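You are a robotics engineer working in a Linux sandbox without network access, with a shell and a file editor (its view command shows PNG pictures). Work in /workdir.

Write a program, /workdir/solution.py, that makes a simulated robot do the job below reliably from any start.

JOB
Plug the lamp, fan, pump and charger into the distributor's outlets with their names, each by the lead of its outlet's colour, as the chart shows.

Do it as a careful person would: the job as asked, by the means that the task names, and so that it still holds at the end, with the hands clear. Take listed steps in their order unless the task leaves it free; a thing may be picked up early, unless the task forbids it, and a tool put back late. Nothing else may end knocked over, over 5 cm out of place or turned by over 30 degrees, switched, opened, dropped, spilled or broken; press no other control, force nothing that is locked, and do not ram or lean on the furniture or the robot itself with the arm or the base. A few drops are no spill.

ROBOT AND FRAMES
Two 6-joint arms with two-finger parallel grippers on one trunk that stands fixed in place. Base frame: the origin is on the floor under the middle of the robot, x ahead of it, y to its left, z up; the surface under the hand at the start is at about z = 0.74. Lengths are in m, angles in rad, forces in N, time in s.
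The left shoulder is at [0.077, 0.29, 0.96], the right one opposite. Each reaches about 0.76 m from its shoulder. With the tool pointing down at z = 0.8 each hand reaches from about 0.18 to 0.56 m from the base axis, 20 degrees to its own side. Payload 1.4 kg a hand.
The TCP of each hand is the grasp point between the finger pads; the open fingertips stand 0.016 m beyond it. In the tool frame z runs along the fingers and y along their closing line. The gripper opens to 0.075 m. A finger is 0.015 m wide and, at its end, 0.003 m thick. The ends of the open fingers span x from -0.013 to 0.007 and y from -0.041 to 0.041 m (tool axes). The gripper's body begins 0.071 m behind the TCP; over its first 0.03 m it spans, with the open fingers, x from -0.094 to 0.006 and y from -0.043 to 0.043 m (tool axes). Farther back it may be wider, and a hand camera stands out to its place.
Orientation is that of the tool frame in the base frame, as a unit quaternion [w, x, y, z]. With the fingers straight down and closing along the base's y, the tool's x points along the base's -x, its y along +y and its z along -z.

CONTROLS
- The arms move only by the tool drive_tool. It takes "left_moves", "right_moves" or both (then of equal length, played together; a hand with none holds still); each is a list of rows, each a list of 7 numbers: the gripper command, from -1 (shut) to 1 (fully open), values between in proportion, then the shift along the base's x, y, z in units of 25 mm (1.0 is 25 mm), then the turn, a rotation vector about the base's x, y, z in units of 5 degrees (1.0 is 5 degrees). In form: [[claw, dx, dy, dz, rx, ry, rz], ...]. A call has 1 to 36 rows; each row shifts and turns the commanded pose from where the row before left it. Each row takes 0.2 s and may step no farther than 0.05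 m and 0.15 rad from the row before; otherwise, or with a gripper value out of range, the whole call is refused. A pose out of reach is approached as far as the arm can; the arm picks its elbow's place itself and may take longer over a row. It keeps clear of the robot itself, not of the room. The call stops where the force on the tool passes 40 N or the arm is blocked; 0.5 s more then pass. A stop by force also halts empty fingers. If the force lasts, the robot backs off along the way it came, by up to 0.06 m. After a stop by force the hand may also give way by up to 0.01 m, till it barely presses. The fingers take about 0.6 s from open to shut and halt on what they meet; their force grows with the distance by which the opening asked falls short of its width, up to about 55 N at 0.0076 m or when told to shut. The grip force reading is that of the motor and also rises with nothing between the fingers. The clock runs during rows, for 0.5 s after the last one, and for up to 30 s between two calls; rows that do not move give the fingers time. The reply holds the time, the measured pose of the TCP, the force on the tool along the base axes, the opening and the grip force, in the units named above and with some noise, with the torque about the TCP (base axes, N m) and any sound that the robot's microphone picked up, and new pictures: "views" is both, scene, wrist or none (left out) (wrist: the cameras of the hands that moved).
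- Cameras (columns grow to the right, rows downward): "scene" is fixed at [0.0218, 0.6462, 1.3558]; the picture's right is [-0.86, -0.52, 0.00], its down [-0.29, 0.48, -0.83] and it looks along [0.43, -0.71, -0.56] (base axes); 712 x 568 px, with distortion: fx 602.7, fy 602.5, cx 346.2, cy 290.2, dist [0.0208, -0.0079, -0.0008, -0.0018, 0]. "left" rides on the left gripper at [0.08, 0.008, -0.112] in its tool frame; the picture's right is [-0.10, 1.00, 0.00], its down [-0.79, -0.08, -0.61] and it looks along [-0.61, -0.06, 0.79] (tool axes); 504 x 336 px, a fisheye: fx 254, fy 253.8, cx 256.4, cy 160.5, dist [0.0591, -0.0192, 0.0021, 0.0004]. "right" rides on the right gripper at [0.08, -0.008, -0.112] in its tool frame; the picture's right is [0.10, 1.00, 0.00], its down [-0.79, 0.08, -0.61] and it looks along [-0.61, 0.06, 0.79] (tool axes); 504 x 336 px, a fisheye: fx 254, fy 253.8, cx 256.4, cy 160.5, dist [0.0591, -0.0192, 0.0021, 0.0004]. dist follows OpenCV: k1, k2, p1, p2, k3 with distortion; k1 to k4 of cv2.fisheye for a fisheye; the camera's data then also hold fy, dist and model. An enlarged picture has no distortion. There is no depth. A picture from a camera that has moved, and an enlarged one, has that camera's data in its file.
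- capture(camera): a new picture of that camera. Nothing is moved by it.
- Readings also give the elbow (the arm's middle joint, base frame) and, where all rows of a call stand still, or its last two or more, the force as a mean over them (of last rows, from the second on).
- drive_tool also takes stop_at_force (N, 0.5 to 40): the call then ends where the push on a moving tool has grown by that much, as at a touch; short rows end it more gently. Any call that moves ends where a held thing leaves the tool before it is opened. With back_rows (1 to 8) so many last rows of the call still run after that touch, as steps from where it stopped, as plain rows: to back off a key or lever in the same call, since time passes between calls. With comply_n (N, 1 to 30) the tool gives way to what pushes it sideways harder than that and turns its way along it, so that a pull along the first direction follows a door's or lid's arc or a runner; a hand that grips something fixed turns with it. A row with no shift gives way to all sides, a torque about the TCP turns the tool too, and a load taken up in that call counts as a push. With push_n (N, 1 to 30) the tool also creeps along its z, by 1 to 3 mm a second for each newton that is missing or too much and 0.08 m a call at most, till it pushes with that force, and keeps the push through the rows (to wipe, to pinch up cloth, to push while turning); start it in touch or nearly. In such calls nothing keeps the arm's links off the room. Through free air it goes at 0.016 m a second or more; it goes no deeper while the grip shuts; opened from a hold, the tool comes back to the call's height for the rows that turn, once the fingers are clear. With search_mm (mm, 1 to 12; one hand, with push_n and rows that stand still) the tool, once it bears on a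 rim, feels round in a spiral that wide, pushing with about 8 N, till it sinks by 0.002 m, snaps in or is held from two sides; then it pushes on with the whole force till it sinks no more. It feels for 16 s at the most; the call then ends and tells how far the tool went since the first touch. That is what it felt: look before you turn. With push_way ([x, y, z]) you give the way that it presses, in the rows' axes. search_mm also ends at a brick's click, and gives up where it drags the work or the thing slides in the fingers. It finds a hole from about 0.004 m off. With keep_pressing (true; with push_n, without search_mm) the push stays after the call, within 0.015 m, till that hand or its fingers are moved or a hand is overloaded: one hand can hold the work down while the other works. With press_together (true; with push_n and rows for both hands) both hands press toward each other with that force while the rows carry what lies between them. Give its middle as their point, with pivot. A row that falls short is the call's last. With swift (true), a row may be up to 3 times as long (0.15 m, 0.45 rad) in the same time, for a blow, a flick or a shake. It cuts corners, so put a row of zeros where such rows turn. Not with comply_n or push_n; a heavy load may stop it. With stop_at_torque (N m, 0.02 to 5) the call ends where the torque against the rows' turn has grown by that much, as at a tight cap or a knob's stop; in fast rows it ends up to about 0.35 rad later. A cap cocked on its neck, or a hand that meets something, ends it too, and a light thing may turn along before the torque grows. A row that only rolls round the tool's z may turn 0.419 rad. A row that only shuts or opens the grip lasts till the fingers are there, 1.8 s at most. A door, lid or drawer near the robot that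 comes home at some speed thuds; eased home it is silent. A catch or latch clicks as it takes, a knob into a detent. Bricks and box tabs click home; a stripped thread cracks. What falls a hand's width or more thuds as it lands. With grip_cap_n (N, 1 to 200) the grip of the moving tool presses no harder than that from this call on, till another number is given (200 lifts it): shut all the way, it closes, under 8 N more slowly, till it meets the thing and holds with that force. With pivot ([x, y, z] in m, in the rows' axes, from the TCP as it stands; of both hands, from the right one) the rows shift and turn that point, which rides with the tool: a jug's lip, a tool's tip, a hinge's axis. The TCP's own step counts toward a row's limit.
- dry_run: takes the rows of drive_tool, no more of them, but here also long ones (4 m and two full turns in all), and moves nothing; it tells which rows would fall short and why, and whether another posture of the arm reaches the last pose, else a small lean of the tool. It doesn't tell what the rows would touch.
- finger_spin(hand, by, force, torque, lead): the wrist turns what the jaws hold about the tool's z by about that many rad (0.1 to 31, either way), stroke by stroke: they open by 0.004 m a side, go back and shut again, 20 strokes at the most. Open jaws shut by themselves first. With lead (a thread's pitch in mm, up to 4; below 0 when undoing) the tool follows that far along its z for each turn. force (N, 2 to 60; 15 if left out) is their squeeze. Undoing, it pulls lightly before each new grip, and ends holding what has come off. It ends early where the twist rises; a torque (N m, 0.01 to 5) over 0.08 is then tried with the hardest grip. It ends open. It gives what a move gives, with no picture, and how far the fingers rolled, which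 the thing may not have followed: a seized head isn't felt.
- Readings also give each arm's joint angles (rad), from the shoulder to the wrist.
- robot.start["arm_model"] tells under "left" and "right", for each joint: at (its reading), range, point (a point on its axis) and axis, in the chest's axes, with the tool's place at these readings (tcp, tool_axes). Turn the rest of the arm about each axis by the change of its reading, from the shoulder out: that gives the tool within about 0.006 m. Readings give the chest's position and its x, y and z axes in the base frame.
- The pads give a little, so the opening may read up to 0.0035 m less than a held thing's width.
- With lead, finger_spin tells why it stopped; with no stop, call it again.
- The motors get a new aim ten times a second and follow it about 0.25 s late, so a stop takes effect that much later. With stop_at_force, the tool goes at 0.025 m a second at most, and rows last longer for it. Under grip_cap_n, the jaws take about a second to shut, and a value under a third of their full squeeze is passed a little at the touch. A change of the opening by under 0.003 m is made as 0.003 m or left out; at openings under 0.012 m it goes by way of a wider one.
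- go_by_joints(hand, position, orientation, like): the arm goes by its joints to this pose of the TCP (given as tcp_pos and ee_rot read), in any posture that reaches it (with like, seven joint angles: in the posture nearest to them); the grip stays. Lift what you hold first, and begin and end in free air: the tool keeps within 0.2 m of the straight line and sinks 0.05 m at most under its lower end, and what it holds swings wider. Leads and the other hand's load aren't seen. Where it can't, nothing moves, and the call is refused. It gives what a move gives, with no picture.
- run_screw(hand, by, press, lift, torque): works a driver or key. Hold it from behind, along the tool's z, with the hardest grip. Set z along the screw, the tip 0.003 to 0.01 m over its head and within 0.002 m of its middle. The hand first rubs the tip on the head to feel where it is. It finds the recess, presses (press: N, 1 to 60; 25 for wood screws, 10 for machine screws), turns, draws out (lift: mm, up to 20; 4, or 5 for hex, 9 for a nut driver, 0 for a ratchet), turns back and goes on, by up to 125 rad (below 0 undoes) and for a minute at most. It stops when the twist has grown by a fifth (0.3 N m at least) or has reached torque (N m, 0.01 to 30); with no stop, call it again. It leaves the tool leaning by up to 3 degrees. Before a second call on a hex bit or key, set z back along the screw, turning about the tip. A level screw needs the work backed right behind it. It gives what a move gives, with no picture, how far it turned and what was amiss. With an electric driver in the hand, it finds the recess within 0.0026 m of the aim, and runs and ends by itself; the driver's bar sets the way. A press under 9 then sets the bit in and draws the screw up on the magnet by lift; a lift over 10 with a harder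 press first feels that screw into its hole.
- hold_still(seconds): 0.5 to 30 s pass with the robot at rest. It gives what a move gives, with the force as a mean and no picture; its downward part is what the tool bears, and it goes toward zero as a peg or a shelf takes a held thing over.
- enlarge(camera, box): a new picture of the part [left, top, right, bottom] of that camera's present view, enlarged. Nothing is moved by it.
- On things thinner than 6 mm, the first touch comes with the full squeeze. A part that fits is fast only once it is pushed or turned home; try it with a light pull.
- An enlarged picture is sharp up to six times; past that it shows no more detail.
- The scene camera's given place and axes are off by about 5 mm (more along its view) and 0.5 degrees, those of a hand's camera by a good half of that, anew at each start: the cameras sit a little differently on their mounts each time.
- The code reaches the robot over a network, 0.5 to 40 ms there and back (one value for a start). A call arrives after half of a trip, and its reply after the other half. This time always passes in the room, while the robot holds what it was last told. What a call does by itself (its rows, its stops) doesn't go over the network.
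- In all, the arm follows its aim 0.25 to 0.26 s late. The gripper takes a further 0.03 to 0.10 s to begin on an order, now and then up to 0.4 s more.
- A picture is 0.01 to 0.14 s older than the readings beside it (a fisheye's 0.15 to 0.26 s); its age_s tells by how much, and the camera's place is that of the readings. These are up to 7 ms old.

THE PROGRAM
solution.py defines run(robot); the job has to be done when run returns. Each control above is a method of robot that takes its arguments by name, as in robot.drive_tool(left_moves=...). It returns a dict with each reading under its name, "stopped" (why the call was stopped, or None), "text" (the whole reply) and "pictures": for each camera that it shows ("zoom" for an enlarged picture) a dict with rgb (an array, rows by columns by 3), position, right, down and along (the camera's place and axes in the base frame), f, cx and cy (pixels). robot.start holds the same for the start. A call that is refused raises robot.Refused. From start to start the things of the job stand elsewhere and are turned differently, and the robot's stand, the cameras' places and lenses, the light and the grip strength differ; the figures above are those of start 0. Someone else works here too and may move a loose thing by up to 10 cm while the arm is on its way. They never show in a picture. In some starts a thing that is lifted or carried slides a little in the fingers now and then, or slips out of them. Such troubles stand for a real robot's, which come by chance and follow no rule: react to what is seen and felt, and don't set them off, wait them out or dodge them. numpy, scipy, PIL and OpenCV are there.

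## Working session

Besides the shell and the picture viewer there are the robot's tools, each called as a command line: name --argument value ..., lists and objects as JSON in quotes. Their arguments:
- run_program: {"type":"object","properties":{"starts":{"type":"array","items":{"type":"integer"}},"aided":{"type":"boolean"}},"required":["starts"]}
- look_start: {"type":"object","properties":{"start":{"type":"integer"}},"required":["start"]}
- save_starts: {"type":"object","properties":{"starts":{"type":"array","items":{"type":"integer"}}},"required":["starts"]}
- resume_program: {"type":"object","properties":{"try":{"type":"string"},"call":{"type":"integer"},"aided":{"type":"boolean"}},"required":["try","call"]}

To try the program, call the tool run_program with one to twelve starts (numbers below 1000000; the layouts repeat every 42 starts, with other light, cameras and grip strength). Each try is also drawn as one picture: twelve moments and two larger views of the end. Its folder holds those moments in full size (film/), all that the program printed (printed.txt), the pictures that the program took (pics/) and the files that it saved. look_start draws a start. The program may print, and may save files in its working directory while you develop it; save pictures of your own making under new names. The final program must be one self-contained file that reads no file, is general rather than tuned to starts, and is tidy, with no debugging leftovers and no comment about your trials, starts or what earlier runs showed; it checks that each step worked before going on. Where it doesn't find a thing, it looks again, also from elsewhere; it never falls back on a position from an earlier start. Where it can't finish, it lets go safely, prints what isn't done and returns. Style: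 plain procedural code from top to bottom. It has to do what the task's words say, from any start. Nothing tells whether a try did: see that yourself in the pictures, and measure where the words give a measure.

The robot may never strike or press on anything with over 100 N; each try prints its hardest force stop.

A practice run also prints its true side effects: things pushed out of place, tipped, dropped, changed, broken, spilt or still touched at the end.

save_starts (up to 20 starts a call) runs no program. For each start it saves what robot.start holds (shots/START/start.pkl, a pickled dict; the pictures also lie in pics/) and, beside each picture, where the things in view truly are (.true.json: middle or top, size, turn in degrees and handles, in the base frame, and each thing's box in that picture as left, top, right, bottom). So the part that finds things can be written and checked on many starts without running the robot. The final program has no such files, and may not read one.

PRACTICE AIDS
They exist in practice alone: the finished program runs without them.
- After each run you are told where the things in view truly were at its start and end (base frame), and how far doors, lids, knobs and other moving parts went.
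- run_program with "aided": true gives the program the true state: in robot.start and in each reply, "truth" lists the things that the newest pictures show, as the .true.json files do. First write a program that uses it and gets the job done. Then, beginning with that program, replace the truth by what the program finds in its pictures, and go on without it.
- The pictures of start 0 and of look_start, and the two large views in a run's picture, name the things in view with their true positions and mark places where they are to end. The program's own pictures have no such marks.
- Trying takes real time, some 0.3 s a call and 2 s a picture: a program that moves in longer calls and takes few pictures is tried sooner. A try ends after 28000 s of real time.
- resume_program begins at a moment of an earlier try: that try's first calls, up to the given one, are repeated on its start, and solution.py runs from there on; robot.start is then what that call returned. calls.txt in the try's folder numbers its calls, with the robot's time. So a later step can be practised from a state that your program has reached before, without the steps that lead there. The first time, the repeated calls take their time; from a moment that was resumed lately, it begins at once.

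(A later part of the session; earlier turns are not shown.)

```bash
cd /workdir && wc -l src/*.py solution.py && cat build.sh m.sh s.sh && cat src/a_*.py src/b_*.py
```

```text
   150 src/a_geometry.py
   332 src/b_arms.py
   179 src/c_locate.py
   363 src/core.py
   113 src/d_station.py
   283 src/e_plugs.py
    47 src/exp1.py
    36 src/exp2.py
    37 src/exp3.py
   252 src/f_plan.py
   275 src/g_handle.py
    62 src/h_main.py
    83 src/plug.py
    40 src/z_debug.py
  1686 solution.py
  3938 total
#!/bin/bash
cd /workdir
if [ "$1" = final ]; then cat src/[a-h]_*.py | grep -v '^ *log(' > solution.py; else cat src/[a-h]_*.py src/z_debug.py > solution.py; fi
python3 -m pyflakes solution.py 2>/dev/null; python3 -c "import ast;ast.parse(open('solution.py').read())"; wc -l solution.py
#!/bin/bash
# moves and troubles only
for r in "$@"; do echo "== $r"; grep -E "MOVE|HOIST|CROSS|UNFOLD|spot|STOP|SETTLE|RESYNC|CATCH|HIGH|REACH|TIGHT|CANNOT|REPRESS|press 5->0|shut 0\.0(0|$|1[4-9]|2)|close-up None|snap False.*XX|press (28|31)|labels|ERROR" /workdir/runs/$r/log.txt | sed -E 's/ TRUE.*//; s/ off \[[^]]*\]//; s/0\.45, 0\.0, -0\.008\]/]/; s/\[0\.0, \]//; s/([0-9]+)\.[0-9]+( h| p|,[-0-9])/\1\2/g; s/ +/ /g; s/ style//; s/ roll (0|None) / /; s/ p[-0-9.]*\)/)/; s/MOVE //; s/ \[\[.*//; s/: stopped in row/ row/; s/; the commanded.*//; s/ cost / c/' | cut -c1-140; done
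#!/bin/bash
# compact log
grep -v "score\|locate\|near -\|press [259]->\|press 2->0\|grip swept 0.0\|down miss\|shut 0.01[23]\|press 24.0.*True\|press 10->" /workdir/runs/$1/log.txt | sed -E 's/ TRUE.*//; s/ off \[[^]]*\]//; s/,1.00\)/)/g; s/0\.45, 0\.0, -0\.008\]/]/; s/\[0\.0, \]//; s/([0-9]+)\.[0-9]([,) ])/\1\2/g; s/ +/ /g; s/ style//; s/ roll (0|None) / /; s/ fill 1.00//; s/ p-?0\)/)/; s/ change.*//' | cut -c1-${2:-160}
"""Plugs each device into the distributor's outlet of the same name, by the lead of that outlet's colour.

Poses are 4 x 4 matrices in the bench frame unless said otherwise: its origin is on the table under the
middle of the distributor's face, x runs into the sockets, y to the left and z up. A plug's own x runs
from the middle of its body to its pin.
"""
import itertools

import cv2
import numpy as np
from scipy.optimize import linear_sum_assignment
from scipy.spatial.transform import Rotation

HANDS = ("left", "right")
COLOURS = ("yellow", "blue", "red", "green")
WHITE, METAL = 4, 5
TABLE_Z, TABLE_EDGE = 0.74, -0.235
SOCKET_Z, TOP_Z = 0.036, 0.0522
OUTLET_YS, DEVICE_YS = (0.06, 0.02, -0.02, -0.06), (0.29, 0.17, -0.17, -0.29)
OUTLET_LABEL, DEVICE_LABEL = (0.0142, 0.0372, 0.0143), (0.0184, 0.0503, 0.0187)  # x, width, depth
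PIN_TIP, BODY_FRONT, HALF_WIDTH = 0.026, 0.016, 0.007
JOINTS = [0, 1, 3, 4, 5, 6]
STIFFNESS = np.array([88, 88, 88, 11, 11, 11])  # of the joints, N m per rad
FINGERTIP = np.array([0.002, 0, 0.016])
GRIP_DEPTH = 0.006  # of the fingertips, below a plug's axis
USUAL = {"twist": 0.0, "lean": 0.45, "roll": 0.0, "along": -0.008}  # a style of grasp, against the plug's axes
HOVER = 0.07
STAND_OFF = -0.08  # where a held plug is looked at, clear of the ring of its own colour
MOST_SETBACKS = 24
REST = np.zeros(6)


# ---------------------------------------------------------------- poses and cameras

def frame(rot, pos):
    pose = np.eye(4)
    pose[:3, :3], pose[:3, 3] = rot, pos
    return pose


def inverse(pose):
    return frame(pose[:3, :3].T, -pose[:3, :3].T @ pose[:3, 3])


def apply(pose, points):
    return np.asarray(points) @ pose[:3, :3].T + pose[:3, 3]


def turn(vector):
    return cv2.Rodrigues(np.asarray(vector, float))[0]


def turn_vector(rot):
    return Rotation.from_matrix(rot).as_rotvec()


def nudged(pose, change, about=None):
    """The pose turned by change[:3] about a point (its own origin if none) and shifted by change[3:]."""
    about = pose[:3, 3] if about is None else about
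    rot = turn(change[:3])
    return frame(rot, about - rot @ about + change[3:]) @ pose


def shifted(pose, x=0.0, y=0.0, z=0.0):
    return frame(pose[:3, :3], pose[:3, 3] + [x, y, z])


def level_pose(pos, heading):
    return frame(turn([0, 0, heading]), pos)


def heading_of(pose):
    return np.arctan2(pose[1, 0], pose[0, 0])


def distance(a, b):
    return np.linalg.norm(a[:3, 3] - b[:3, 3])


def wrapped(angle):
    return (angle + np.pi) % (2 * np.pi) - np.pi


def difference(goal, pose):
    return np.r_[turn_vector(goal[:3, :3] @ pose[:3, :3].T), goal[:3, 3] - pose[:3, 3]]


def tool_pose(pos, heading, lean):
    """Fingers down and leaning ahead by lean; the side away from the camera faces heading."""
    return frame(turn([0, 0, heading]) @ turn([0, np.pi - lean, 0]), pos)


def camera_pose(pic):
    axes = np.array([pic["right"], pic["down"], pic["along"]]).T
    return frame(Rotation.from_matrix(axes).as_matrix(), pic["position"])


def pixels(pic, points):
    """Where points given in the camera's own axes lie in its picture."""
    dist = pic.get("dist")
    if pic.get("model") == "fisheye":
        radius = np.hypot(points[..., 0], points[..., 1]) + 1e-9
        angle = np.arctan2(radius, points[..., 2])
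        scale = angle * np.polyval(np.r_[dist[::-1], 1], angle ** 2) / radius
        x, y = points[..., 0] * scale, points[..., 1] * scale
    else:
        depth = np.maximum(points[..., 2], 1e-4)
        x, y = points[..., 0] / depth, points[..., 1] / depth
        if dist is not None:
            r2 = np.minimum(x * x + y * y, 1.5)
            scale = 1 + dist[0] * r2 + dist[1] * r2 ** 2 + dist[4] * r2 ** 3
            x, y = (x * scale + 2 * dist[2] * x * y + dist[3] * (r2 + 2 * x * x),
                    y * scale + dist[2] * (r2 + 2 * y * y) + 2 * dist[3] * x * y)
    return np.stack([pic["f"] * x + pic["cx"], pic.get("fy", pic["f"]) * y + pic["cy"]], -1)


def project(pic, camera, points):
    return pixels(pic, apply(inverse(camera), points))


def sight_line(pic, pose):
    return (pose - pic["camera"])[:3, 3] / distance(pose, pic["camera"])


def sample(image, uv):
    uv = np.clip(uv, -1e4, 1e4).astype(np.float32)
    return cv2.remap(image, uv[..., 0], uv[..., 1], cv2.INTER_LINEAR)


def ramp(value, zero, one):
    return np.clip((value - zero) / (one - zero), 0, 1)


def colour_maps(rgb, close=False):
    """How much each pixel looks yellow, blue, red, green and white, from 0 to 1.

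    A sheen makes yellow as pale as plywood, so pale yellow counts only in a close view.
    """
    image = cv2.GaussianBlur(rgb.astype(np.float32), (0, 0), 0.7) + 8
    red, green, blue = image.transpose(2, 0, 1)
    r, b = np.log(red / green), np.log(blue / green)
    pale, full = (-0.2, -0.45) if close else (-0.5, -0.8)
    return np.stack([
        ramp(b, pale, full) * ramp(r, -0.2, -0.05) * ramp(r, 0.36, 0.26) * ramp(green - blue, 25, 50),
        ramp((blue - green) * b ** 2, 5, 9),
        ramp(r + np.minimum(b, 0), 0.12, 0.35) * ramp(b, -0.55, -0.35) * ramp(red - green, 18, 40),
        ramp(b, 0, -0.15) * ramp(r, -0.2, -0.4) * ramp(green - red, 18, 35),
        ramp(image.min(2), 50, 110) * ramp(np.hypot(r, b), 0.3, 0.18)], -1)


# ---------------------------------------------------------------- the arms and their errors

def forward(arm, joints):
    """The tool's pose in the base frame and its Jacobian (turn, then shift)."""
    pose, axes, points = np.eye(4), [], []
    for axis, point, angle in zip(arm["axes"], arm["points"], joints - arm["at"]):
        axes.append(pose[:3, :3] @ axis)
        points.append(apply(pose, point))
        rot = turn(axis * angle)
        pose = pose @ frame(rot, point - rot @ point)
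    pose = pose @ arm["tool"]
    axes = np.array(axes)
    return pose, np.r_[axes.T, np.cross(axes, pose[:3, 3] - np.array(points)).T]


def arm_from_start(start, hand):
    model = start["arm_model"][hand]
    chest = frame(np.array(start["chest axes"]).T, start["chest position"])
    axes = np.array(model["axis"])[JOINTS] @ chest[:3, :3].T
    tool = chest @ frame(Rotation.from_matrix(np.array(model["tool_axes"]).T).as_matrix(), model["tcp"])
    return {"axes": axes / np.linalg.norm(axes, axis=1, keepdims=True),
            "points": apply(chest, np.array(model["point"])[JOINTS]),
            "at": np.array(model["at"])[JOINTS], "range": np.array(model["range"])[JOINTS], "tool": tool,
            "side": 1 if hand == "left" else -1, "command": tool, "grip": 1.0, "parked": False,
            "sightings": [], "middle": 0.0}


def solve_joints(arm, goal, joints=None):
    """The joint angles for a pose in the base frame, or None."""
    if joints is None:
        foot, joints = arm["points"][0], arm["at"].copy()
        swing = np.arctan2(*(goal[:3, 3] - foot)[1::-1]) - np.arctan2(*(arm["tool"][:3, 3] - foot)[1::-1])
        roll = heading_of(goal) - heading_of(arm["tool"]) - swing
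        joints[0] += swing * np.sign(arm["axes"][0, 2])
        joints[5] = wrapped(joints[5] + roll * np.sign(arm["axes"][5, 2]))
    for _ in range(14):
        pose, jacobian = forward(arm, joints)
        miss = difference(goal, pose)
        if np.abs(miss).max() < 1e-4:
            return joints
        step = np.linalg.solve(jacobian.T @ jacobian + 1e-5 * np.eye(6), jacobian.T @ miss)
        joints = joints + step * min(1, 0.6 / np.abs(step).max())
    return None


def read_pose(job, hand):
    w, x, y, z = job["reply"][hand + "_ee_rot"]
    return frame(Rotation.from_quat([x, y, z, w]).as_matrix(), job["reply"][hand + "_tcp_pos"])


def read_joints(job, hand):
    return np.array(job["reply"][hand + "_joint angles"])[JOINTS]


def error_basis(job, hand, joints):
    """How errors of the joints, of the tool's seat and of the arm's foot move the tool."""
    pose, jacobian = forward(job[hand], joints)
    both = np.kron(np.eye(2), job["bench"][:3, :3])
    return np.c_[both @ jacobian * [0.016, 0.012, 0.012, 0.035, 0.035, 0.035],
                 both @ np.kron(np.diag([0.008, 0.003]), pose[:3, :3]),
                 np.diag([0.004, 0.004, 0.015, 0.008, 0.008, 0.006])]


def error_covariance(a, b):
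    apart = ((a["joints"][:, None] - b["joints"][None]) ** 2).sum(2)
    wide = np.kron(np.exp(-apart / 0.8), np.diag([0.008] * 3 + [0.0015] * 3) ** 2)
    near = np.kron(np.exp(-apart / 0.01), np.diag([0.004] * 3 + [0.0007] * 3) ** 2)
    play = np.kron(np.eye(len(apart)), np.diag([0.003] * 3 + [0.0005] * 3) ** 2) if a is b else 0
    return a["basis"] @ b["basis"].T + wide + near + play


def learn_errors(job, hand):
    """Fits a Gaussian process to how the hand's sighted poses differ from their readings."""
    seen = job[hand]["sightings"]
    past = {"joints": np.array([s["joints"] for s in seen]),
            "basis": np.concatenate([error_basis(job, hand, s["joints"]) for s in seen])}
    among = error_covariance(past, past)
    for i, sighting in enumerate(seen):
        among[6 * i:6 * i + 6, 6 * i:6 * i + 6] += sighting["cov"]
    past["inverse"] = np.linalg.inv(among)
    past["weights"] = past["inverse"] @ np.concatenate(
        [difference(s["pose"], job["bench"] @ s["reading"]) for s in seen])
    job[hand]["past"] = past


def expected_error(job, hand, joints):
    """The tool's true pose less its reading at this posture, and the covariance of that."""
    here = {"joints": joints[None], "basis": error_basis(job, hand, joints)}
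    prior, past = error_covariance(here, here), job[hand].get("past")
    if past is None:
        return np.zeros(6), prior
    across = error_covariance(past, here)
    return across.T @ past["weights"], prior - across.T @ past["inverse"] @ across


def present_error(job, hand):
    return expected_error(job, hand, read_joints(job, hand))[0]


def true_pose(job, hand, error):
    return nudged(job["bench"] @ read_pose(job, hand), error)


def reading_for(job, goal, error):
    return inverse(job["bench"]) @ nudged(goal, -error)


def posture(job, hand, goal, planning=False, ease=0.025):
    """The joint angles at which the tool truly has this pose; None near their limits or with the arm stretched.

    A plan keeps more in reserve, so that it still holds when things turn out to lie a little differently.
    """
    arm, reading = job[hand], reading_for(job, goal, REST)
    joints = solve_joints(arm, reading) if np.linalg.norm(reading[:2, 3] - arm["points"][0, :2]) < 0.75 else None
    if joints is not None:
        joints = solve_joints(arm, reading_for(job, goal, expected_error(job, hand, joints)[0]), joints)
    if joints is None or np.minimum(joints - arm["range"][:, 0], arm["range"][:, 1] - joints).min() < 0.08 * planning:
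        return None
    return joints if np.linalg.svd(forward(arm, joints)[1], compute_uv=False)[-1] > ease + 0.02 * planning else None


def hand_points(opening):
    """Points on the outside of the fingers, the gripper's body and its camera, in the tool's axes."""
    depth = np.arange(-0.016, 0.101, 0.006)
    knots = (-0.016, 0, 0.02, 0.04, 0.055, 0.1)
    front = np.interp(depth, knots, (-0.004, -0.015, -0.03, -0.052, -0.09, -0.094))
    side = opening / 2 + np.interp(depth, knots, (0.004, 0.008, 0.014, 0.025, 0.03, 0.035))
    inner = np.full_like(depth, opening / 2)
    gripper = [np.stack([x, y, -depth], 1) for x in np.linspace(front, 0.008, 4) for y in (-side, -inner, inner, side)]
    return np.concatenate(gripper + [list(itertools.product((0.065, 0.11), (-0.025, 0, 0.025), (-0.1, -0.14)))])


def collides(job, tool, opening, margin):
    """Whether the hand would touch a box, a board, a seated plug, the robot's stand or things beside the work place."""
    boxes = [(0, -0.092, 0.092, TOP_Z), (0.045, -0.345, 0.345, 0.14), (-1, 0.52, 1, 0.08)]
    boxes += [(0, y - 0.027, y + 0.027, TOP_Z) for y in DEVICE_YS]
    boxes += [(-0.042, s["y"] - HALF_WIDTH, s["y"] + HALF_WIDTH, SOCKET_Z + HALF_WIDTH) for s in job["sockets"] if s["done"]]
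    points = apply(tool, hand_points(opening))
    x, y, z = points.T
    in_base = apply(inverse(job["bench"]), points)
    return ((abs(in_base) < np.array([0.162, 0.432, 0.89]) + margin).all(1).any()
            or any(((x > front - margin) & (y > right - margin) & (y < left + margin) & (z < top + margin)).any()
                   for front, right, left, top in boxes))


# ---------------------------------------------------------------- moving

def row_for(arm, step):
    return [arm["grip"], *(step[3:] / 0.025).tolist(), *(np.degrees(step[:3]) / 5).tolist()]


def drive(job, hand, commands, rest=2, **options):
    """Takes the commanded pose through these poses (base frame). Tells whether nothing stopped it."""
    arm, steps = job[hand], []
    for command in commands:
        change = difference(command, arm["command"])
        count = int(max(np.linalg.norm(change[:3]) / 0.145, np.linalg.norm(change[3:]) / 0.048)) + 1
        steps += [change / count] * count
        arm["command"] = command
    rows = [row_for(arm, step) for step in steps + [REST] * rest]
    while rows:
        part, rows = rows[:36], rows[36:]
        job["reply"] = job["robot"].drive_tool(**{hand + "_moves": part}, **({} if rows else options))
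        log(job, "".join("   REACH " + l[:200] for l in job["reply"]["text"].splitlines() if "out of reach" in l))
        if job["reply"]["stopped"]:
            log(job, f"   STOP {hand}: {job['reply']['stopped']}")
            arm["command"] = read_pose(job, hand)
            return False
    return True


def glide(job, hand, command, pace=0.02, **options):
    """Moves the commanded pose along a straight line, by at most pace a row."""
    start = job[hand]["command"]
    change = difference(command, start)
    count = int(np.linalg.norm(change[3:]) / pace) + 1
    return drive(job, hand, [nudged(start, change * (i + 1) / count) for i in range(count)], **options)


def settle(job, hand, reading, tolerance, pace=0.02):
    """In free air, shifts the command until the tool reads as wanted."""
    for attempt, most in enumerate((np.inf, 0.025, 0.012, 0.008, 0.008)):
        miss = difference(reading, read_pose(job, hand))
        if np.linalg.norm(miss[3:]) < tolerance and np.linalg.norm(miss[:3]) < 15 * tolerance:
            break
        if np.linalg.norm(miss[3:]) > most:
            log(job, f"   SETTLE failed {attempt} {np.round(miss[3:] * 1e3, 1)}")
            return False
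        if not glide(job, hand, nudged(job[hand]["command"], miss * (0.7 if attempt else 1)), pace, rest=1):
            return False
        if "out of reach" in job["reply"]["text"]:
            job[hand]["command"] = read_pose(job, hand)
    return True


def swing(job, hand, joints, bow=0.0, lift=0.0, **options):
    """Goes to a posture along a line that bows away from the sockets and upward; more slowly with a lead in the hand."""
    arm = job[hand]
    start = read_joints(job, hand)
    first, last = forward(arm, start)[0], forward(arm, joints)[0]
    if np.linalg.norm(difference(arm["command"], first) * [0.2, 0.2, 0.2, 1, 1, 1]) > 0.02:
        log(job, f"   RESYNC {hand} {np.round(difference(arm['command'], first), 3)}")
        arm["command"] = first
    count = int(max((distance(last, first) + bow + 2 * lift) / 0.035, np.abs(joints - start).max() / 0.13)
                * (1.6 if arm["grip"] == -1 else 1)) + 2
    for height in (lift, lift + 0.03, lift + 0.06):
        path = []
        for share in np.arange(1, count + 1) / count:
            arch = abs(np.sin(np.pi * share))
            place = (first + share * (last - first))[:3, 3] - bow * arch * job["bench"][0, :3] + [0, 0, height * arch ** 0.5]
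            path.append(frame(forward(arm, start + share * (joints - start))[0][:3, :3], place))
        if not any(collides(job, job["bench"] @ pose, 0.03, 0.012) for pose in path[1:-2]):
            break
    arm["parked"] = False
    return drive(job, hand, path, **options) and (distance(read_pose(job, hand), last) < 0.025 or catch_up(job, hand, last))


def catch_up(job, hand, reading):
    """After a way that the arm could not quite follow, goes straight for its end."""
    log(job, f"   CATCH UP {hand} {np.round(difference(reading, read_pose(job, hand)), 3)} {[l[:150] for l in job['reply']['text'].splitlines() if 'reach' in l]}")
    miss = difference(reading, read_pose(job, hand))
    return glide(job, hand, nudged(job[hand]["command"], miss)) and distance(read_pose(job, hand), reading) < 0.025


def unfold(job, hand, reading):
    """Where a straight way is barred, raises the hand and lets the robot find its own way. Tells whether it got there."""
    log(job, f"   UNFOLD {hand}")
    arm = job[hand]
    arm["command"] = read_pose(job, hand)
    glide(job, hand, shifted(arm["command"], z=max(TABLE_Z + 0.24 - arm["command"][2, 3], 0)))
    try:
        job["reply"] = job["robot"].go_by_joints(
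            hand=hand, position=reading[:3, 3].tolist(), like=np.insert(solve_joints(arm, reading), 2, 0).tolist(),
            orientation=np.roll(Rotation.from_matrix(reading[:3, :3]).as_quat(), 1).tolist())
    except job["robot"].Refused:
        return False
    arm["command"] = read_pose(job, hand)
    return distance(arm["command"], reading) < 0.03


def park(job, hand):
    """Draws the hand back to its own side, high above the table."""
    arm = job[hand]
    if not arm["parked"]:
        pose = tool_pose([0.195, 0.405 * arm["side"], TABLE_Z + 0.24], 0.6 * arm["side"], 0.1)
        arm["parked"] = swing(job, hand, solve_joints(arm, pose), rest=0) or unfold(job, hand, pose)


def other(hand):
    return HANDS[1 - HANDS.index(hand)]


def travel(job, hand, goal, **options):
    """Takes the tool to a pose above the bench, with the other hand out of the way."""
    joints = posture(job, hand, goal)
    if joints is None:
        return False
    park(job, other(hand))
    return swing(job, hand, joints, **options)


def rehearse(job, hand, goals):
    """Asks the robot whether the arm could go through these poses; nothing moves."""
    arm, postures = job[hand], [posture(job, hand, goal) for goal in goals]
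    if any(joints is None for joints in postures):
        return False
    poses = [forward(arm, joints)[0] for joints in (*np.linspace(read_joints(job, hand), postures[0], 6), *postures[1:])]
    rows = [row_for(arm, difference(after, pose)) for pose, after in zip(poses, poses[1:])]
    return "fall short" not in job["robot"].dry_run(**{hand + "_moves": rows})["text"]


def seated_pose(socket):
    return frame(turn([socket["roll"], 0, 0]), [-BODY_FRONT, socket["y"], SOCKET_Z])


def anchor_of(job, colour):
    """The seated plug of a lead that is begun, or None."""
    return next((seated_pose(s) for s in job["sockets"] if s["colour"] == colour and s["done"]), None)


def leads_over(job, colour):
    """The loose leads that were last seen to lie across this one."""
    return [top for top, under in job["crossings"] if under == colour]


def wraps(start, goal, anchor):
    """Whether a plug that goes from start to goal sweeps its pin across the way to its seated mate."""
    bearings = [np.arctan2(*(apply(anchor, [-0.045, 0, 0]) - pose[:3, 3])[1::-1]) for pose in (start, goal)]
    first = wrapped(bearings[0] - heading_of(start))
    return first * (first + wrapped(bearings[1] - bearings[0]) - wrapped(heading_of(goal) - heading_of(start))) < 0


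def hoist(job, hand, tool, side):
    """Lifts a lead by one end till it hangs free of all else, a lead's length to one side of the tool's next pose.

    On the way down to that pose it is then laid out straight.
    """
    place = np.array([-0.07, np.clip(tool[1, 3] + 0.36 * side, -0.28, 0.28), 0])
    outward = place - apply(job["bench"], job[hand]["points"][0])
    axis = np.cross(outward, [0, 0, 1]) / np.linalg.norm(outward[:2])
    for z, tilt, spin in itertools.product((0.52, 0.47, 0.42), (0.8, 1.1, 0.5, 1.4), (0, 0.5, -0.5)):
        top = frame(turn(tilt * axis) @ turn([0, 0, spin]) @ tool[:3, :3], place + [0, 0, z])
        if posture(job, hand, top, True) is not None and rehearse(job, hand, [top]):
            log(job, f"   HOIST {np.round(top[:3, 3], 3)} {tilt} {spin}")
            return travel(job, hand, top, rest=8)
    log(job, "   HOIST none")
    return True


def carry(job, move, place, tool, **options):
    """Takes the held plug to a place: clear of the row of sockets, or high up where its cord could wind round it."""
    hand, start, anchor = move["hand"], move["plug"]["pose"], anchor_of(job, move["plug"]["colour"])
    if move.pop("hoist", False):
        ends = [socket["y"] for socket in open_sockets(job, move["plug"]["colour"])]
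        side = np.sign(np.mean(ends) - move["socket"]["y"] if move["socket"] else start[1, 3] - place[1, 3])
        return hoist(job, hand, tool, side) and travel(job, hand, tool, lift=0.02, **options)
    if anchor is not None and wraps(start, place, anchor):
        log(job, "   HIGH carry")
        return travel(job, hand, tool, lift=0.12, **options)
    bow = np.clip((start[0, 3] + place[0, 3]) / 2 + 0.15, 0, 0.1) * ramp(abs(start[1, 3] - place[1, 3]), 0.05, 0.25)
    return travel(job, hand, tool, bow=bow, **options)


def set_opening(job, hand, width):
    job[hand]["grip"] = float(np.clip(width / 0.0375 - 1, -1, 1))


def holds(job, hand, cord=False):
    """Whether the shut fingers have a plug's body between them or, if that counts too, a cord."""
    return (0.0004 if cord else 0.0108) < job["reply"][hand + "_grip_width"] < 0.0148
```

```bash
cd /workdir && cat src/c_*.py src/d_*.py
```

```text
# ---------------------------------------------------------------- locating a hand's camera on the bench

def bench_edges(colours):
    """Points on the outlines of labels and rings: place, way inward, way along and kind."""
    rows = []

    def label(y, size, kind):
        middle, width, depth = np.array([size[0], y, TOP_Z]), size[1], size[2]
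        for side in (-1, 1):
            for t in np.linspace(-0.4, 0.4, 7):
                rows.append([*(middle + [side * depth / 2, t * width, 0]), -side, 0, 0, 0, 1, 0, kind])
            for t in (-0.25, 0, 0.25):
                rows.append([*(middle + [t * depth, side * width / 2, 0]), 0, -side, 0, 1, 0, 0, kind])

    def ring(y, radius, kind, count):
        for angle in np.arange(count) * 2 * np.pi / count:
            c, s = np.cos(angle), np.sin(angle)
            rows.append([0, y + radius * c, SOCKET_Z + radius * s, 0, -c, -s, 0, -s, c, kind])

    for kind, y in zip(colours, OUTLET_YS):
        label(y, OUTLET_LABEL, kind)
        ring(y, 0.0111, kind, 20)
        ring(y, 0.00355, METAL, 12)
    for y in DEVICE_YS:
        label(y, DEVICE_LABEL, WHITE)
        ring(y, 0.00355, METAL, 16)
    rows = np.array(rows)
    return {"at": rows[:, :3], "inward": rows[:, 3:6], "along": rows[:, 6:9], "kind": rows[:, 9].astype(int)}


def peak_offsets(strength, offsets, reach):
    """For each row the best peak near the middle: its sub-pixel offset, its index and whether it is a true peak."""
    index = np.argmax((strength * np.exp(-0.5 * (offsets / reach) ** 2))[:, 1:-1], 1) + 1
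    rows = np.arange(len(index))
    a, b, c = strength[rows, index - 1], strength[rows, index], strength[rows, index + 1]
    fine = np.clip(0.5 * (a - c) / np.minimum(a - 2 * b + c, -1e-6), -1, 1)
    return offsets[index] + fine * (offsets[1] - offsets[0]), index, (b >= a) & (b >= c)


def find_edges(pic, camera, edges, reach):
    """Looks across each model edge for the true one; gives points, normals and which were found."""
    channels = np.array([[.5, .5, 0], [0, 0, 1], [1, 0, 0], [0, 1, 0], [.33, .34, .33], [.33, .34, .33]])
    kind = edges["kind"]
    uv = project(pic, camera, edges["at"])
    along = project(pic, camera, edges["at"] + 1e-3 * edges["along"]) - uv
    along /= np.linalg.norm(along, axis=1, keepdims=True) + 1e-12
    normal = np.stack([along[:, 1], -along[:, 0]], 1)
    per_mm = (normal * (project(pic, camera, edges["at"] + 1e-3 * edges["inward"]) - uv)).sum(1)
    normal *= np.sign(per_mm)[:, None]
    offsets = np.arange(-reach - 2, reach + 2.01, 0.5)
    across = uv[:, None] + offsets[None, :, None] * normal[:, None]
    image = pic["rgb"].astype(np.float32)
    value = sum((sample(image, across + k * along[:, None]) * channels[kind][:, None]).sum(2) for k in (-1, 0, 1)) / 3
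    step = value[:, 6:-2] - value[:, 2:-6]
    ridge = value[:, 4:-4] - np.maximum(value[:, 8:], value[:, :-8])
    strength = np.where((kind == METAL)[:, None], ridge, step)
    offset, index, found = peak_offsets(strength, offsets[4:-4], reach)
    rows = np.arange(len(kind))
    point = uv + offset[:, None] * normal
    hue = sample(pic["maps"][..., :4], (point + 1.5 * normal)[:, None])[:, 0]
    inside = sample(image, (point + 1.5 * normal)[:, None])[:, 0]
    fits = np.where(kind < WHITE, hue[rows, np.minimum(kind, 3)] > 0.2, inside.min(1) > 0.75 * inside.max(1))
    fits &= (strength[rows, index] > 18) & (value[rows, index] < 0.62 * value[rows, index + 8]) & (abs(per_mm) > 0.25)
    found &= np.where(kind == METAL, (strength[rows, index] > 6) & (abs(per_mm) > 1.3), fits)
    found &= ((uv > 4) & (uv < np.array(image.shape[1::-1]) - 5)).all(1)
    return point, normal, found


def robust_fit(misses, guess, mean, cov, scale):
    """Gauss-Newton with outliers played down; gives the fit, the data's information and the misses."""
    prior = np.linalg.inv(cov)
    for _ in range(4):
        miss = misses(guess)
        jacobian = np.stack([(misses(guess + 1e-5 * e) - miss) / 1e-5 for e in np.eye(len(guess))], 1)
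        weight = 1 / (1 + (miss / scale) ** 2) ** 2
        information = jacobian.T @ (jacobian * weight[:, None])
        guess = guess - np.linalg.solve(information + prior, jacobian.T @ (weight * miss) + prior @ (guess - mean))
    return guess, information, miss


def rough_error(pic, camera, about, edges, mean, cov):
    """A random search for the pose error that lays the model's colours on the picture's."""
    used = (edges["kind"] < METAL) & (np.arange(len(edges["kind"])) % 3 == 0)
    kind, at, inward = edges["kind"][used], edges["at"][used], edges["inward"][used]
    spread, random = np.linalg.cholesky(cov), np.random.default_rng(0)
    trials = random.normal(size=(12000, 6))
    for round_, blur in enumerate((2, 1.5, 1, 1, 0.7, 0.5)):
        maps = cv2.GaussianBlur(pic["maps"], (0, 0), blur)
        maps[[0, -1]], maps[:, [0, -1]] = 0, 0
        errors = mean + trials @ spread.T
        rots = Rotation.from_rotvec(errors[:, :3]).as_matrix()
        contrast = 0
        for points, sign in ((at + 0.002 * inward, 1), (at - 0.005 * inward, -1)):
            moved = (points[None] - about - errors[:, None, 3:]) @ rots + about
            uv = np.clip(np.rint(project(pic, camera, moved)), 0, np.array(maps.shape[1::-1]) - 1).astype(int)
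            contrast = contrast + sign * maps[uv[..., 1], uv[..., 0], kind[None]]
        score = np.maximum(contrast, 0).sum(1) - 0.5 * (trials ** 2).sum(1)
        best = trials[np.argsort(-score)[:30]]
        trials = np.r_[best, best[random.integers(30, size=2500)] + random.normal(size=(2500, 6)) * 0.25 * 0.7 ** round_]
    return mean + spread @ best[0]


def fit_error(job, pics, about, error, mean, cov):
    """Lays the model's edges on the pictures, from one guess. Gives the error, its information and how many matched."""
    edges, cameras = job["edges"], [job["bench"] @ camera_pose(pic) for pic in pics]
    for reach in (5, 4, 3, 2):
        found = [find_edges(pic, nudged(camera, error, about), edges, reach * np.sqrt(pic["f"] / 254))
                 for pic, camera in zip(pics, cameras)]

        def misses(change):
            return np.concatenate([
                ((project(pic, nudged(camera, change, about), edges["at"][ok]) - point[ok]) * normal[ok]).sum(1)
                for pic, camera, (point, normal, ok) in zip(pics, cameras, found)])

        error, information, miss = robust_fit(misses, error, mean, cov, max(0.7, reach - 2))
    return error, information, int((abs(miss) < 1).sum())


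def locate(job, hand, pics, mean, cov, guess=None):
    """Fixes the hand's true pose from pictures at its present posture, starting from the expected error or a guess.

    Each picture gets its camera's pose on the bench. Gives the error and a sighting (None if too little matched).
    """
    about = true_pose(job, hand, REST)[:3, 3]
    wide = cov + np.diag([0.012] * 3 + [0.005] * 3) ** 2
    if guess is None:
        guess = rough_error(pics[0], job["bench"] @ camera_pose(pics[0]), about, job["edges"], mean, wide)
    fits = [fit_error(job, pics, about, start, mean, cov) for start in (mean, guess)]
    error, information, matched = max(fits, key=lambda fit: fit[2] - (fit[0] - mean) @ np.linalg.solve(wide, fit[0] - mean))
    sighting = None
    if matched >= 30:
        loose = information + np.linalg.inv(25 * cov)
        alone = mean + np.linalg.solve(loose, (information + np.linalg.inv(cov)) @ (error - mean))
        sighting = {"joints": read_joints(job, hand), "reading": read_pose(job, hand), "matched": matched,
                    "pose": true_pose(job, hand, alone), "cov": np.linalg.inv(loose)}
    else:
        error = mean
    for pic in pics:
        pic["camera"] = nudged(job["bench"] @ camera_pose(pic), error, about)
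    log(job, f"   locate {hand} n={[f[2] for f in fits]} err={np.round(np.degrees(error[:3]), 1)} {np.round(error[3:] * 1e3, 1)} new={np.round(np.degrees((error - mean)[:3]), 1)} {np.round((error - mean)[3:] * 1e3, 1)} m2={(error - mean) @ np.linalg.solve(cov, error - mean):.0f}")
    return error, sighting


def picture(job, hand):
    """The hand camera's newest picture, with its colour maps."""
    if hand not in (job["reply"].get("pictures") or {}):
        job["reply"] = {**job["reply"], **job["robot"].capture(camera=hand)}
    pic = job["reply"]["pictures"][hand]
    return dict(pic, maps=colour_maps(pic["rgb"]))


def enlarge(job, hand, pic, points):
    """An enlarged picture that takes in these points, as the located picture shows them."""
    uv = project(pic, pic["camera"], points)
    size = np.array(pic["rgb"].shape[1::-1])
    half = np.clip(np.ptp(uv, axis=0).max() / 2 + 5, 20, size.min() / 2 - 1)
    middle = np.clip((uv.min(0) + uv.max(0)) / 2, half, size - 1 - half)
    box = [int(round(v)) for v in (*(middle - half), *(middle + half))]
    zoom = job["robot"].enlarge(camera=hand, box=box)["pictures"]["zoom"]
    return dict(zoom, maps=colour_maps(zoom["rgb"], close=True),
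                camera=pic["camera"] @ inverse(camera_pose(pic)) @ camera_pose(zoom))


def look(job, hand, points=None):
    """Takes a located picture, enlarged round the points if there are any. Gives it and the hand's error."""
    arm, joints = job[hand], read_joints(job, hand)
    mean, cov = expected_error(job, hand, joints)
    pics = [picture(job, hand)]
    error, sighting = locate(job, hand, pics, mean, cov)
    if points is not None:
        pics.append(enlarge(job, hand, pics[0], points))
        error, sighting = locate(job, hand, pics, mean, cov, error)
    if sighting:
        arm["sightings"] = [s for s in arm["sightings"] if np.abs(s["joints"] - joints).max() > 0.05][-30:] + [sighting]
        learn_errors(job, hand)
    log(job, pics)
    return pics[-1], error


# ---------------------------------------------------------------- finding the station and reading its labels

def spot_distributor(pic):
    """Looks for the row of coloured labels and rings. Gives the bench frame as seen and the outlets' colours."""
    cell = 0.004
    xs, ys = np.meshgrid(np.arange(0.0, 0.95, cell), np.arange(-0.75, 0.75, cell), indexing="ij")
    top, face = (cv2.GaussianBlur(sample(pic["maps"], project(
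        pic, camera_pose(pic), np.stack([xs, ys, np.full_like(xs, TABLE_Z + z)], -1))), (0, 0), 1.2)
        for z in (TOP_Z, SOCKET_Z))
    best = (0, None, None)
    for yaw in np.radians(np.arange(-72, 73, 4)):
        def seen_at(image, x, y):
            return np.roll(image, tuple(-np.rint((turn([0, 0, yaw]) @ [x, y, 0])[:2] / cell).astype(int)), (0, 1))

        slots = np.stack([np.sqrt(seen_at(top[..., :4], OUTLET_LABEL[0], y) * seen_at(face[..., :4], 0, y))
                          for y in OUTLET_YS], 2)
        score = np.minimum(slots.max(2).sum(2), slots.max(3).sum(2))
        score *= 1 + 0.3 * sum(seen_at(top[..., WHITE], DEVICE_LABEL[0], y) for y in DEVICE_YS)
        i, j = np.unravel_index(score.argmax(), score.shape)
        colours = linear_sum_assignment(-slots[i, j])[1]
        if score[i, j] > best[0] and np.sort(slots[i, j][np.arange(4), colours])[1] > 0.1:
            best = (score[i, j], inverse(level_pose([xs[i, j], ys[i, j], TABLE_Z], yaw)), colours.tolist())
    return best[1:]


def sight_station(job, hand):
    """Looks for the distributor from several places until the hand's camera is located on it."""
    arm = job[hand]
    set_opening(job, hand, 0.005)
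    for x, y, heading, lean in ((0.36, 0.17, -15, 25), (0.3, 0.22, -20, 10), (0.34, 0.1, 0, 20), (0.3, 0.25, -50, 20),
                                (0.28, 0.25, 25, 10), (0.3, 0.3, 50, 10), (0.42, 0.15, -15, 35)):
        pose = tool_pose([x, y * arm["side"], TABLE_Z + 0.21], np.radians(heading) * arm["side"], np.radians(lean))
        swing(job, hand, solve_joints(arm, pose), views="wrist")
        pic = picture(job, hand)
        bench, colours = spot_distributor(pic)
        if bench is None:
            continue
        job.update(bench=bench, colours=colours, edges=bench_edges(colours))
        about_distributor = np.eye(6)
        about_distributor[3:, :3] = np.cross(np.eye(3), true_pose(job, hand, REST)[:3, 3]).T
        cov = about_distributor @ np.diag([0.05, 0.05, 0.04, 0.008, 0.008, 0.012]) ** 2 @ about_distributor.T
        sighting = locate(job, hand, [pic], REST, cov)[1]
        log(job, [pic])
        if sighting and sighting["matched"] >= 75:
            arm["sightings"] = [sighting]
            return True
    return False


def find_station(job):
    """Sets the bench frame so that both hands' readings agree with where they saw themselves."""
    park(job, "right")
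    for hand in HANDS:
        found = sight_station(job, hand)
        if not found:
            return False
        if hand == "left":
            park(job, hand)
    read, seen = (np.array([job[hand]["sightings"][0][key][:3, 3] for hand in HANDS]) for key in ("reading", "pose"))
    rot = turn([0, 0, np.arctan2(*(seen[0] - seen[1])[1::-1]) - np.arctan2(*(read[0] - read[1])[1::-1])])
    job["bench"] = frame(rot, np.r_[(seen.mean(0) - rot @ read.mean(0))[:2], -TABLE_Z])
    for hand in HANDS:
        learn_errors(job, hand)
    log(job, f"bench {np.round(inverse(job['bench'])[:3, 3], 3)} yaw {-np.degrees(heading_of(job['bench'])):.1f} colours {job['colours']}")
    return True


def label_points(y, size, columns, rows):
    """A grid over a label, in reading order."""
    across, down = np.meshgrid(np.linspace(0.475, -0.475, columns), np.linspace(0.44, -0.44, rows))
    return np.stack([size[0] + down * size[2], y + across * size[1], np.full_like(down, TOP_Z)], -1)


def lettering(pic, y, size):
    """A label's ink, whatever its colour, on a grid of one size."""
    patch = sample(pic["rgb"].astype(np.float32), project(pic, pic["camera"], label_points(y, size, 128, 44)))
    ink = np.linalg.norm(patch - np.median(patch.reshape(-1, 3), 0), axis=2)
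    return cv2.GaussianBlur(np.clip(ink / (np.percentile(ink, 85) + 1e-6), 0, 1).astype(np.float32), (0, 0), 1.2)


def likeness_of(a, b):
    """How well two letterings agree, allowing for a small shift and stretch."""
    return max(cv2.matchTemplate(a, cv2.resize(b, None, fx=scale, fy=scale)[6:-6, 8:-8], cv2.TM_CCOEFF_NORMED).max()
               for scale in (0.96, 1.0, 1.04))


def read_labels(job):
    """Pairs each outlet with the device whose label has the same lettering, and lists the eight sockets."""
    likeness = np.zeros((4, 4))
    for round_ in range(4):
        names = {}
        for ys, size in ((DEVICE_YS[2:], DEVICE_LABEL), (OUTLET_YS, OUTLET_LABEL), (DEVICE_YS[:2], DEVICE_LABEL)):
            views = [(hand, tool_pose([x, np.mean(ys) + y, 0.15], heading, 0.3))
                     for x, y, heading in ((-0.05, 0, 0), (-0.09, 0.06, -0.4), (-0.09, -0.06, 0.4), (-0.2, 0.15, -0.6))
                     for hand in (HANDS if np.mean(ys) > 0 else HANDS[::-1])]
            views = [view for view in views if posture(job, *view, True) is not None]
            if not views:
                return False
            hand, pose = views[round_ % len(views)]
            travel(job, hand, shifted(pose, z=0.01 * round_), views="wrist")
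            zoom = look(job, hand, np.concatenate([label_points(y, size, 2, 2).reshape(-1, 3) for y in ys]))[0]
            names.update({y: lettering(zoom, y, size) for y in ys})
        likeness += [[likeness_of(names[outlet], names[device]) for device in DEVICE_YS] for outlet in OUTLET_YS]
        ranked = sorted((likeness[np.arange(4), list(order)].sum(), order) for order in itertools.permutations(range(4)))
        log(job, f"labels {ranked[-1][1]} margin {ranked[-1][0] - ranked[-2][0]:.2f} {np.round(likeness, 2).tolist()}")
        if ranked[-1][0] - ranked[-2][0] > 0.4:
            job["sockets"] = [{"colour": colour, "y": y, "kind": kind, "roll": 0, "done": False, "failures": []}
                              for colour, outlet, device in zip(job["colours"], OUTLET_YS, ranked[-1][1])
                              for y, kind in ((outlet, "outlet"), (DEVICE_YS[device], "device"))]
            return True
    return False
```

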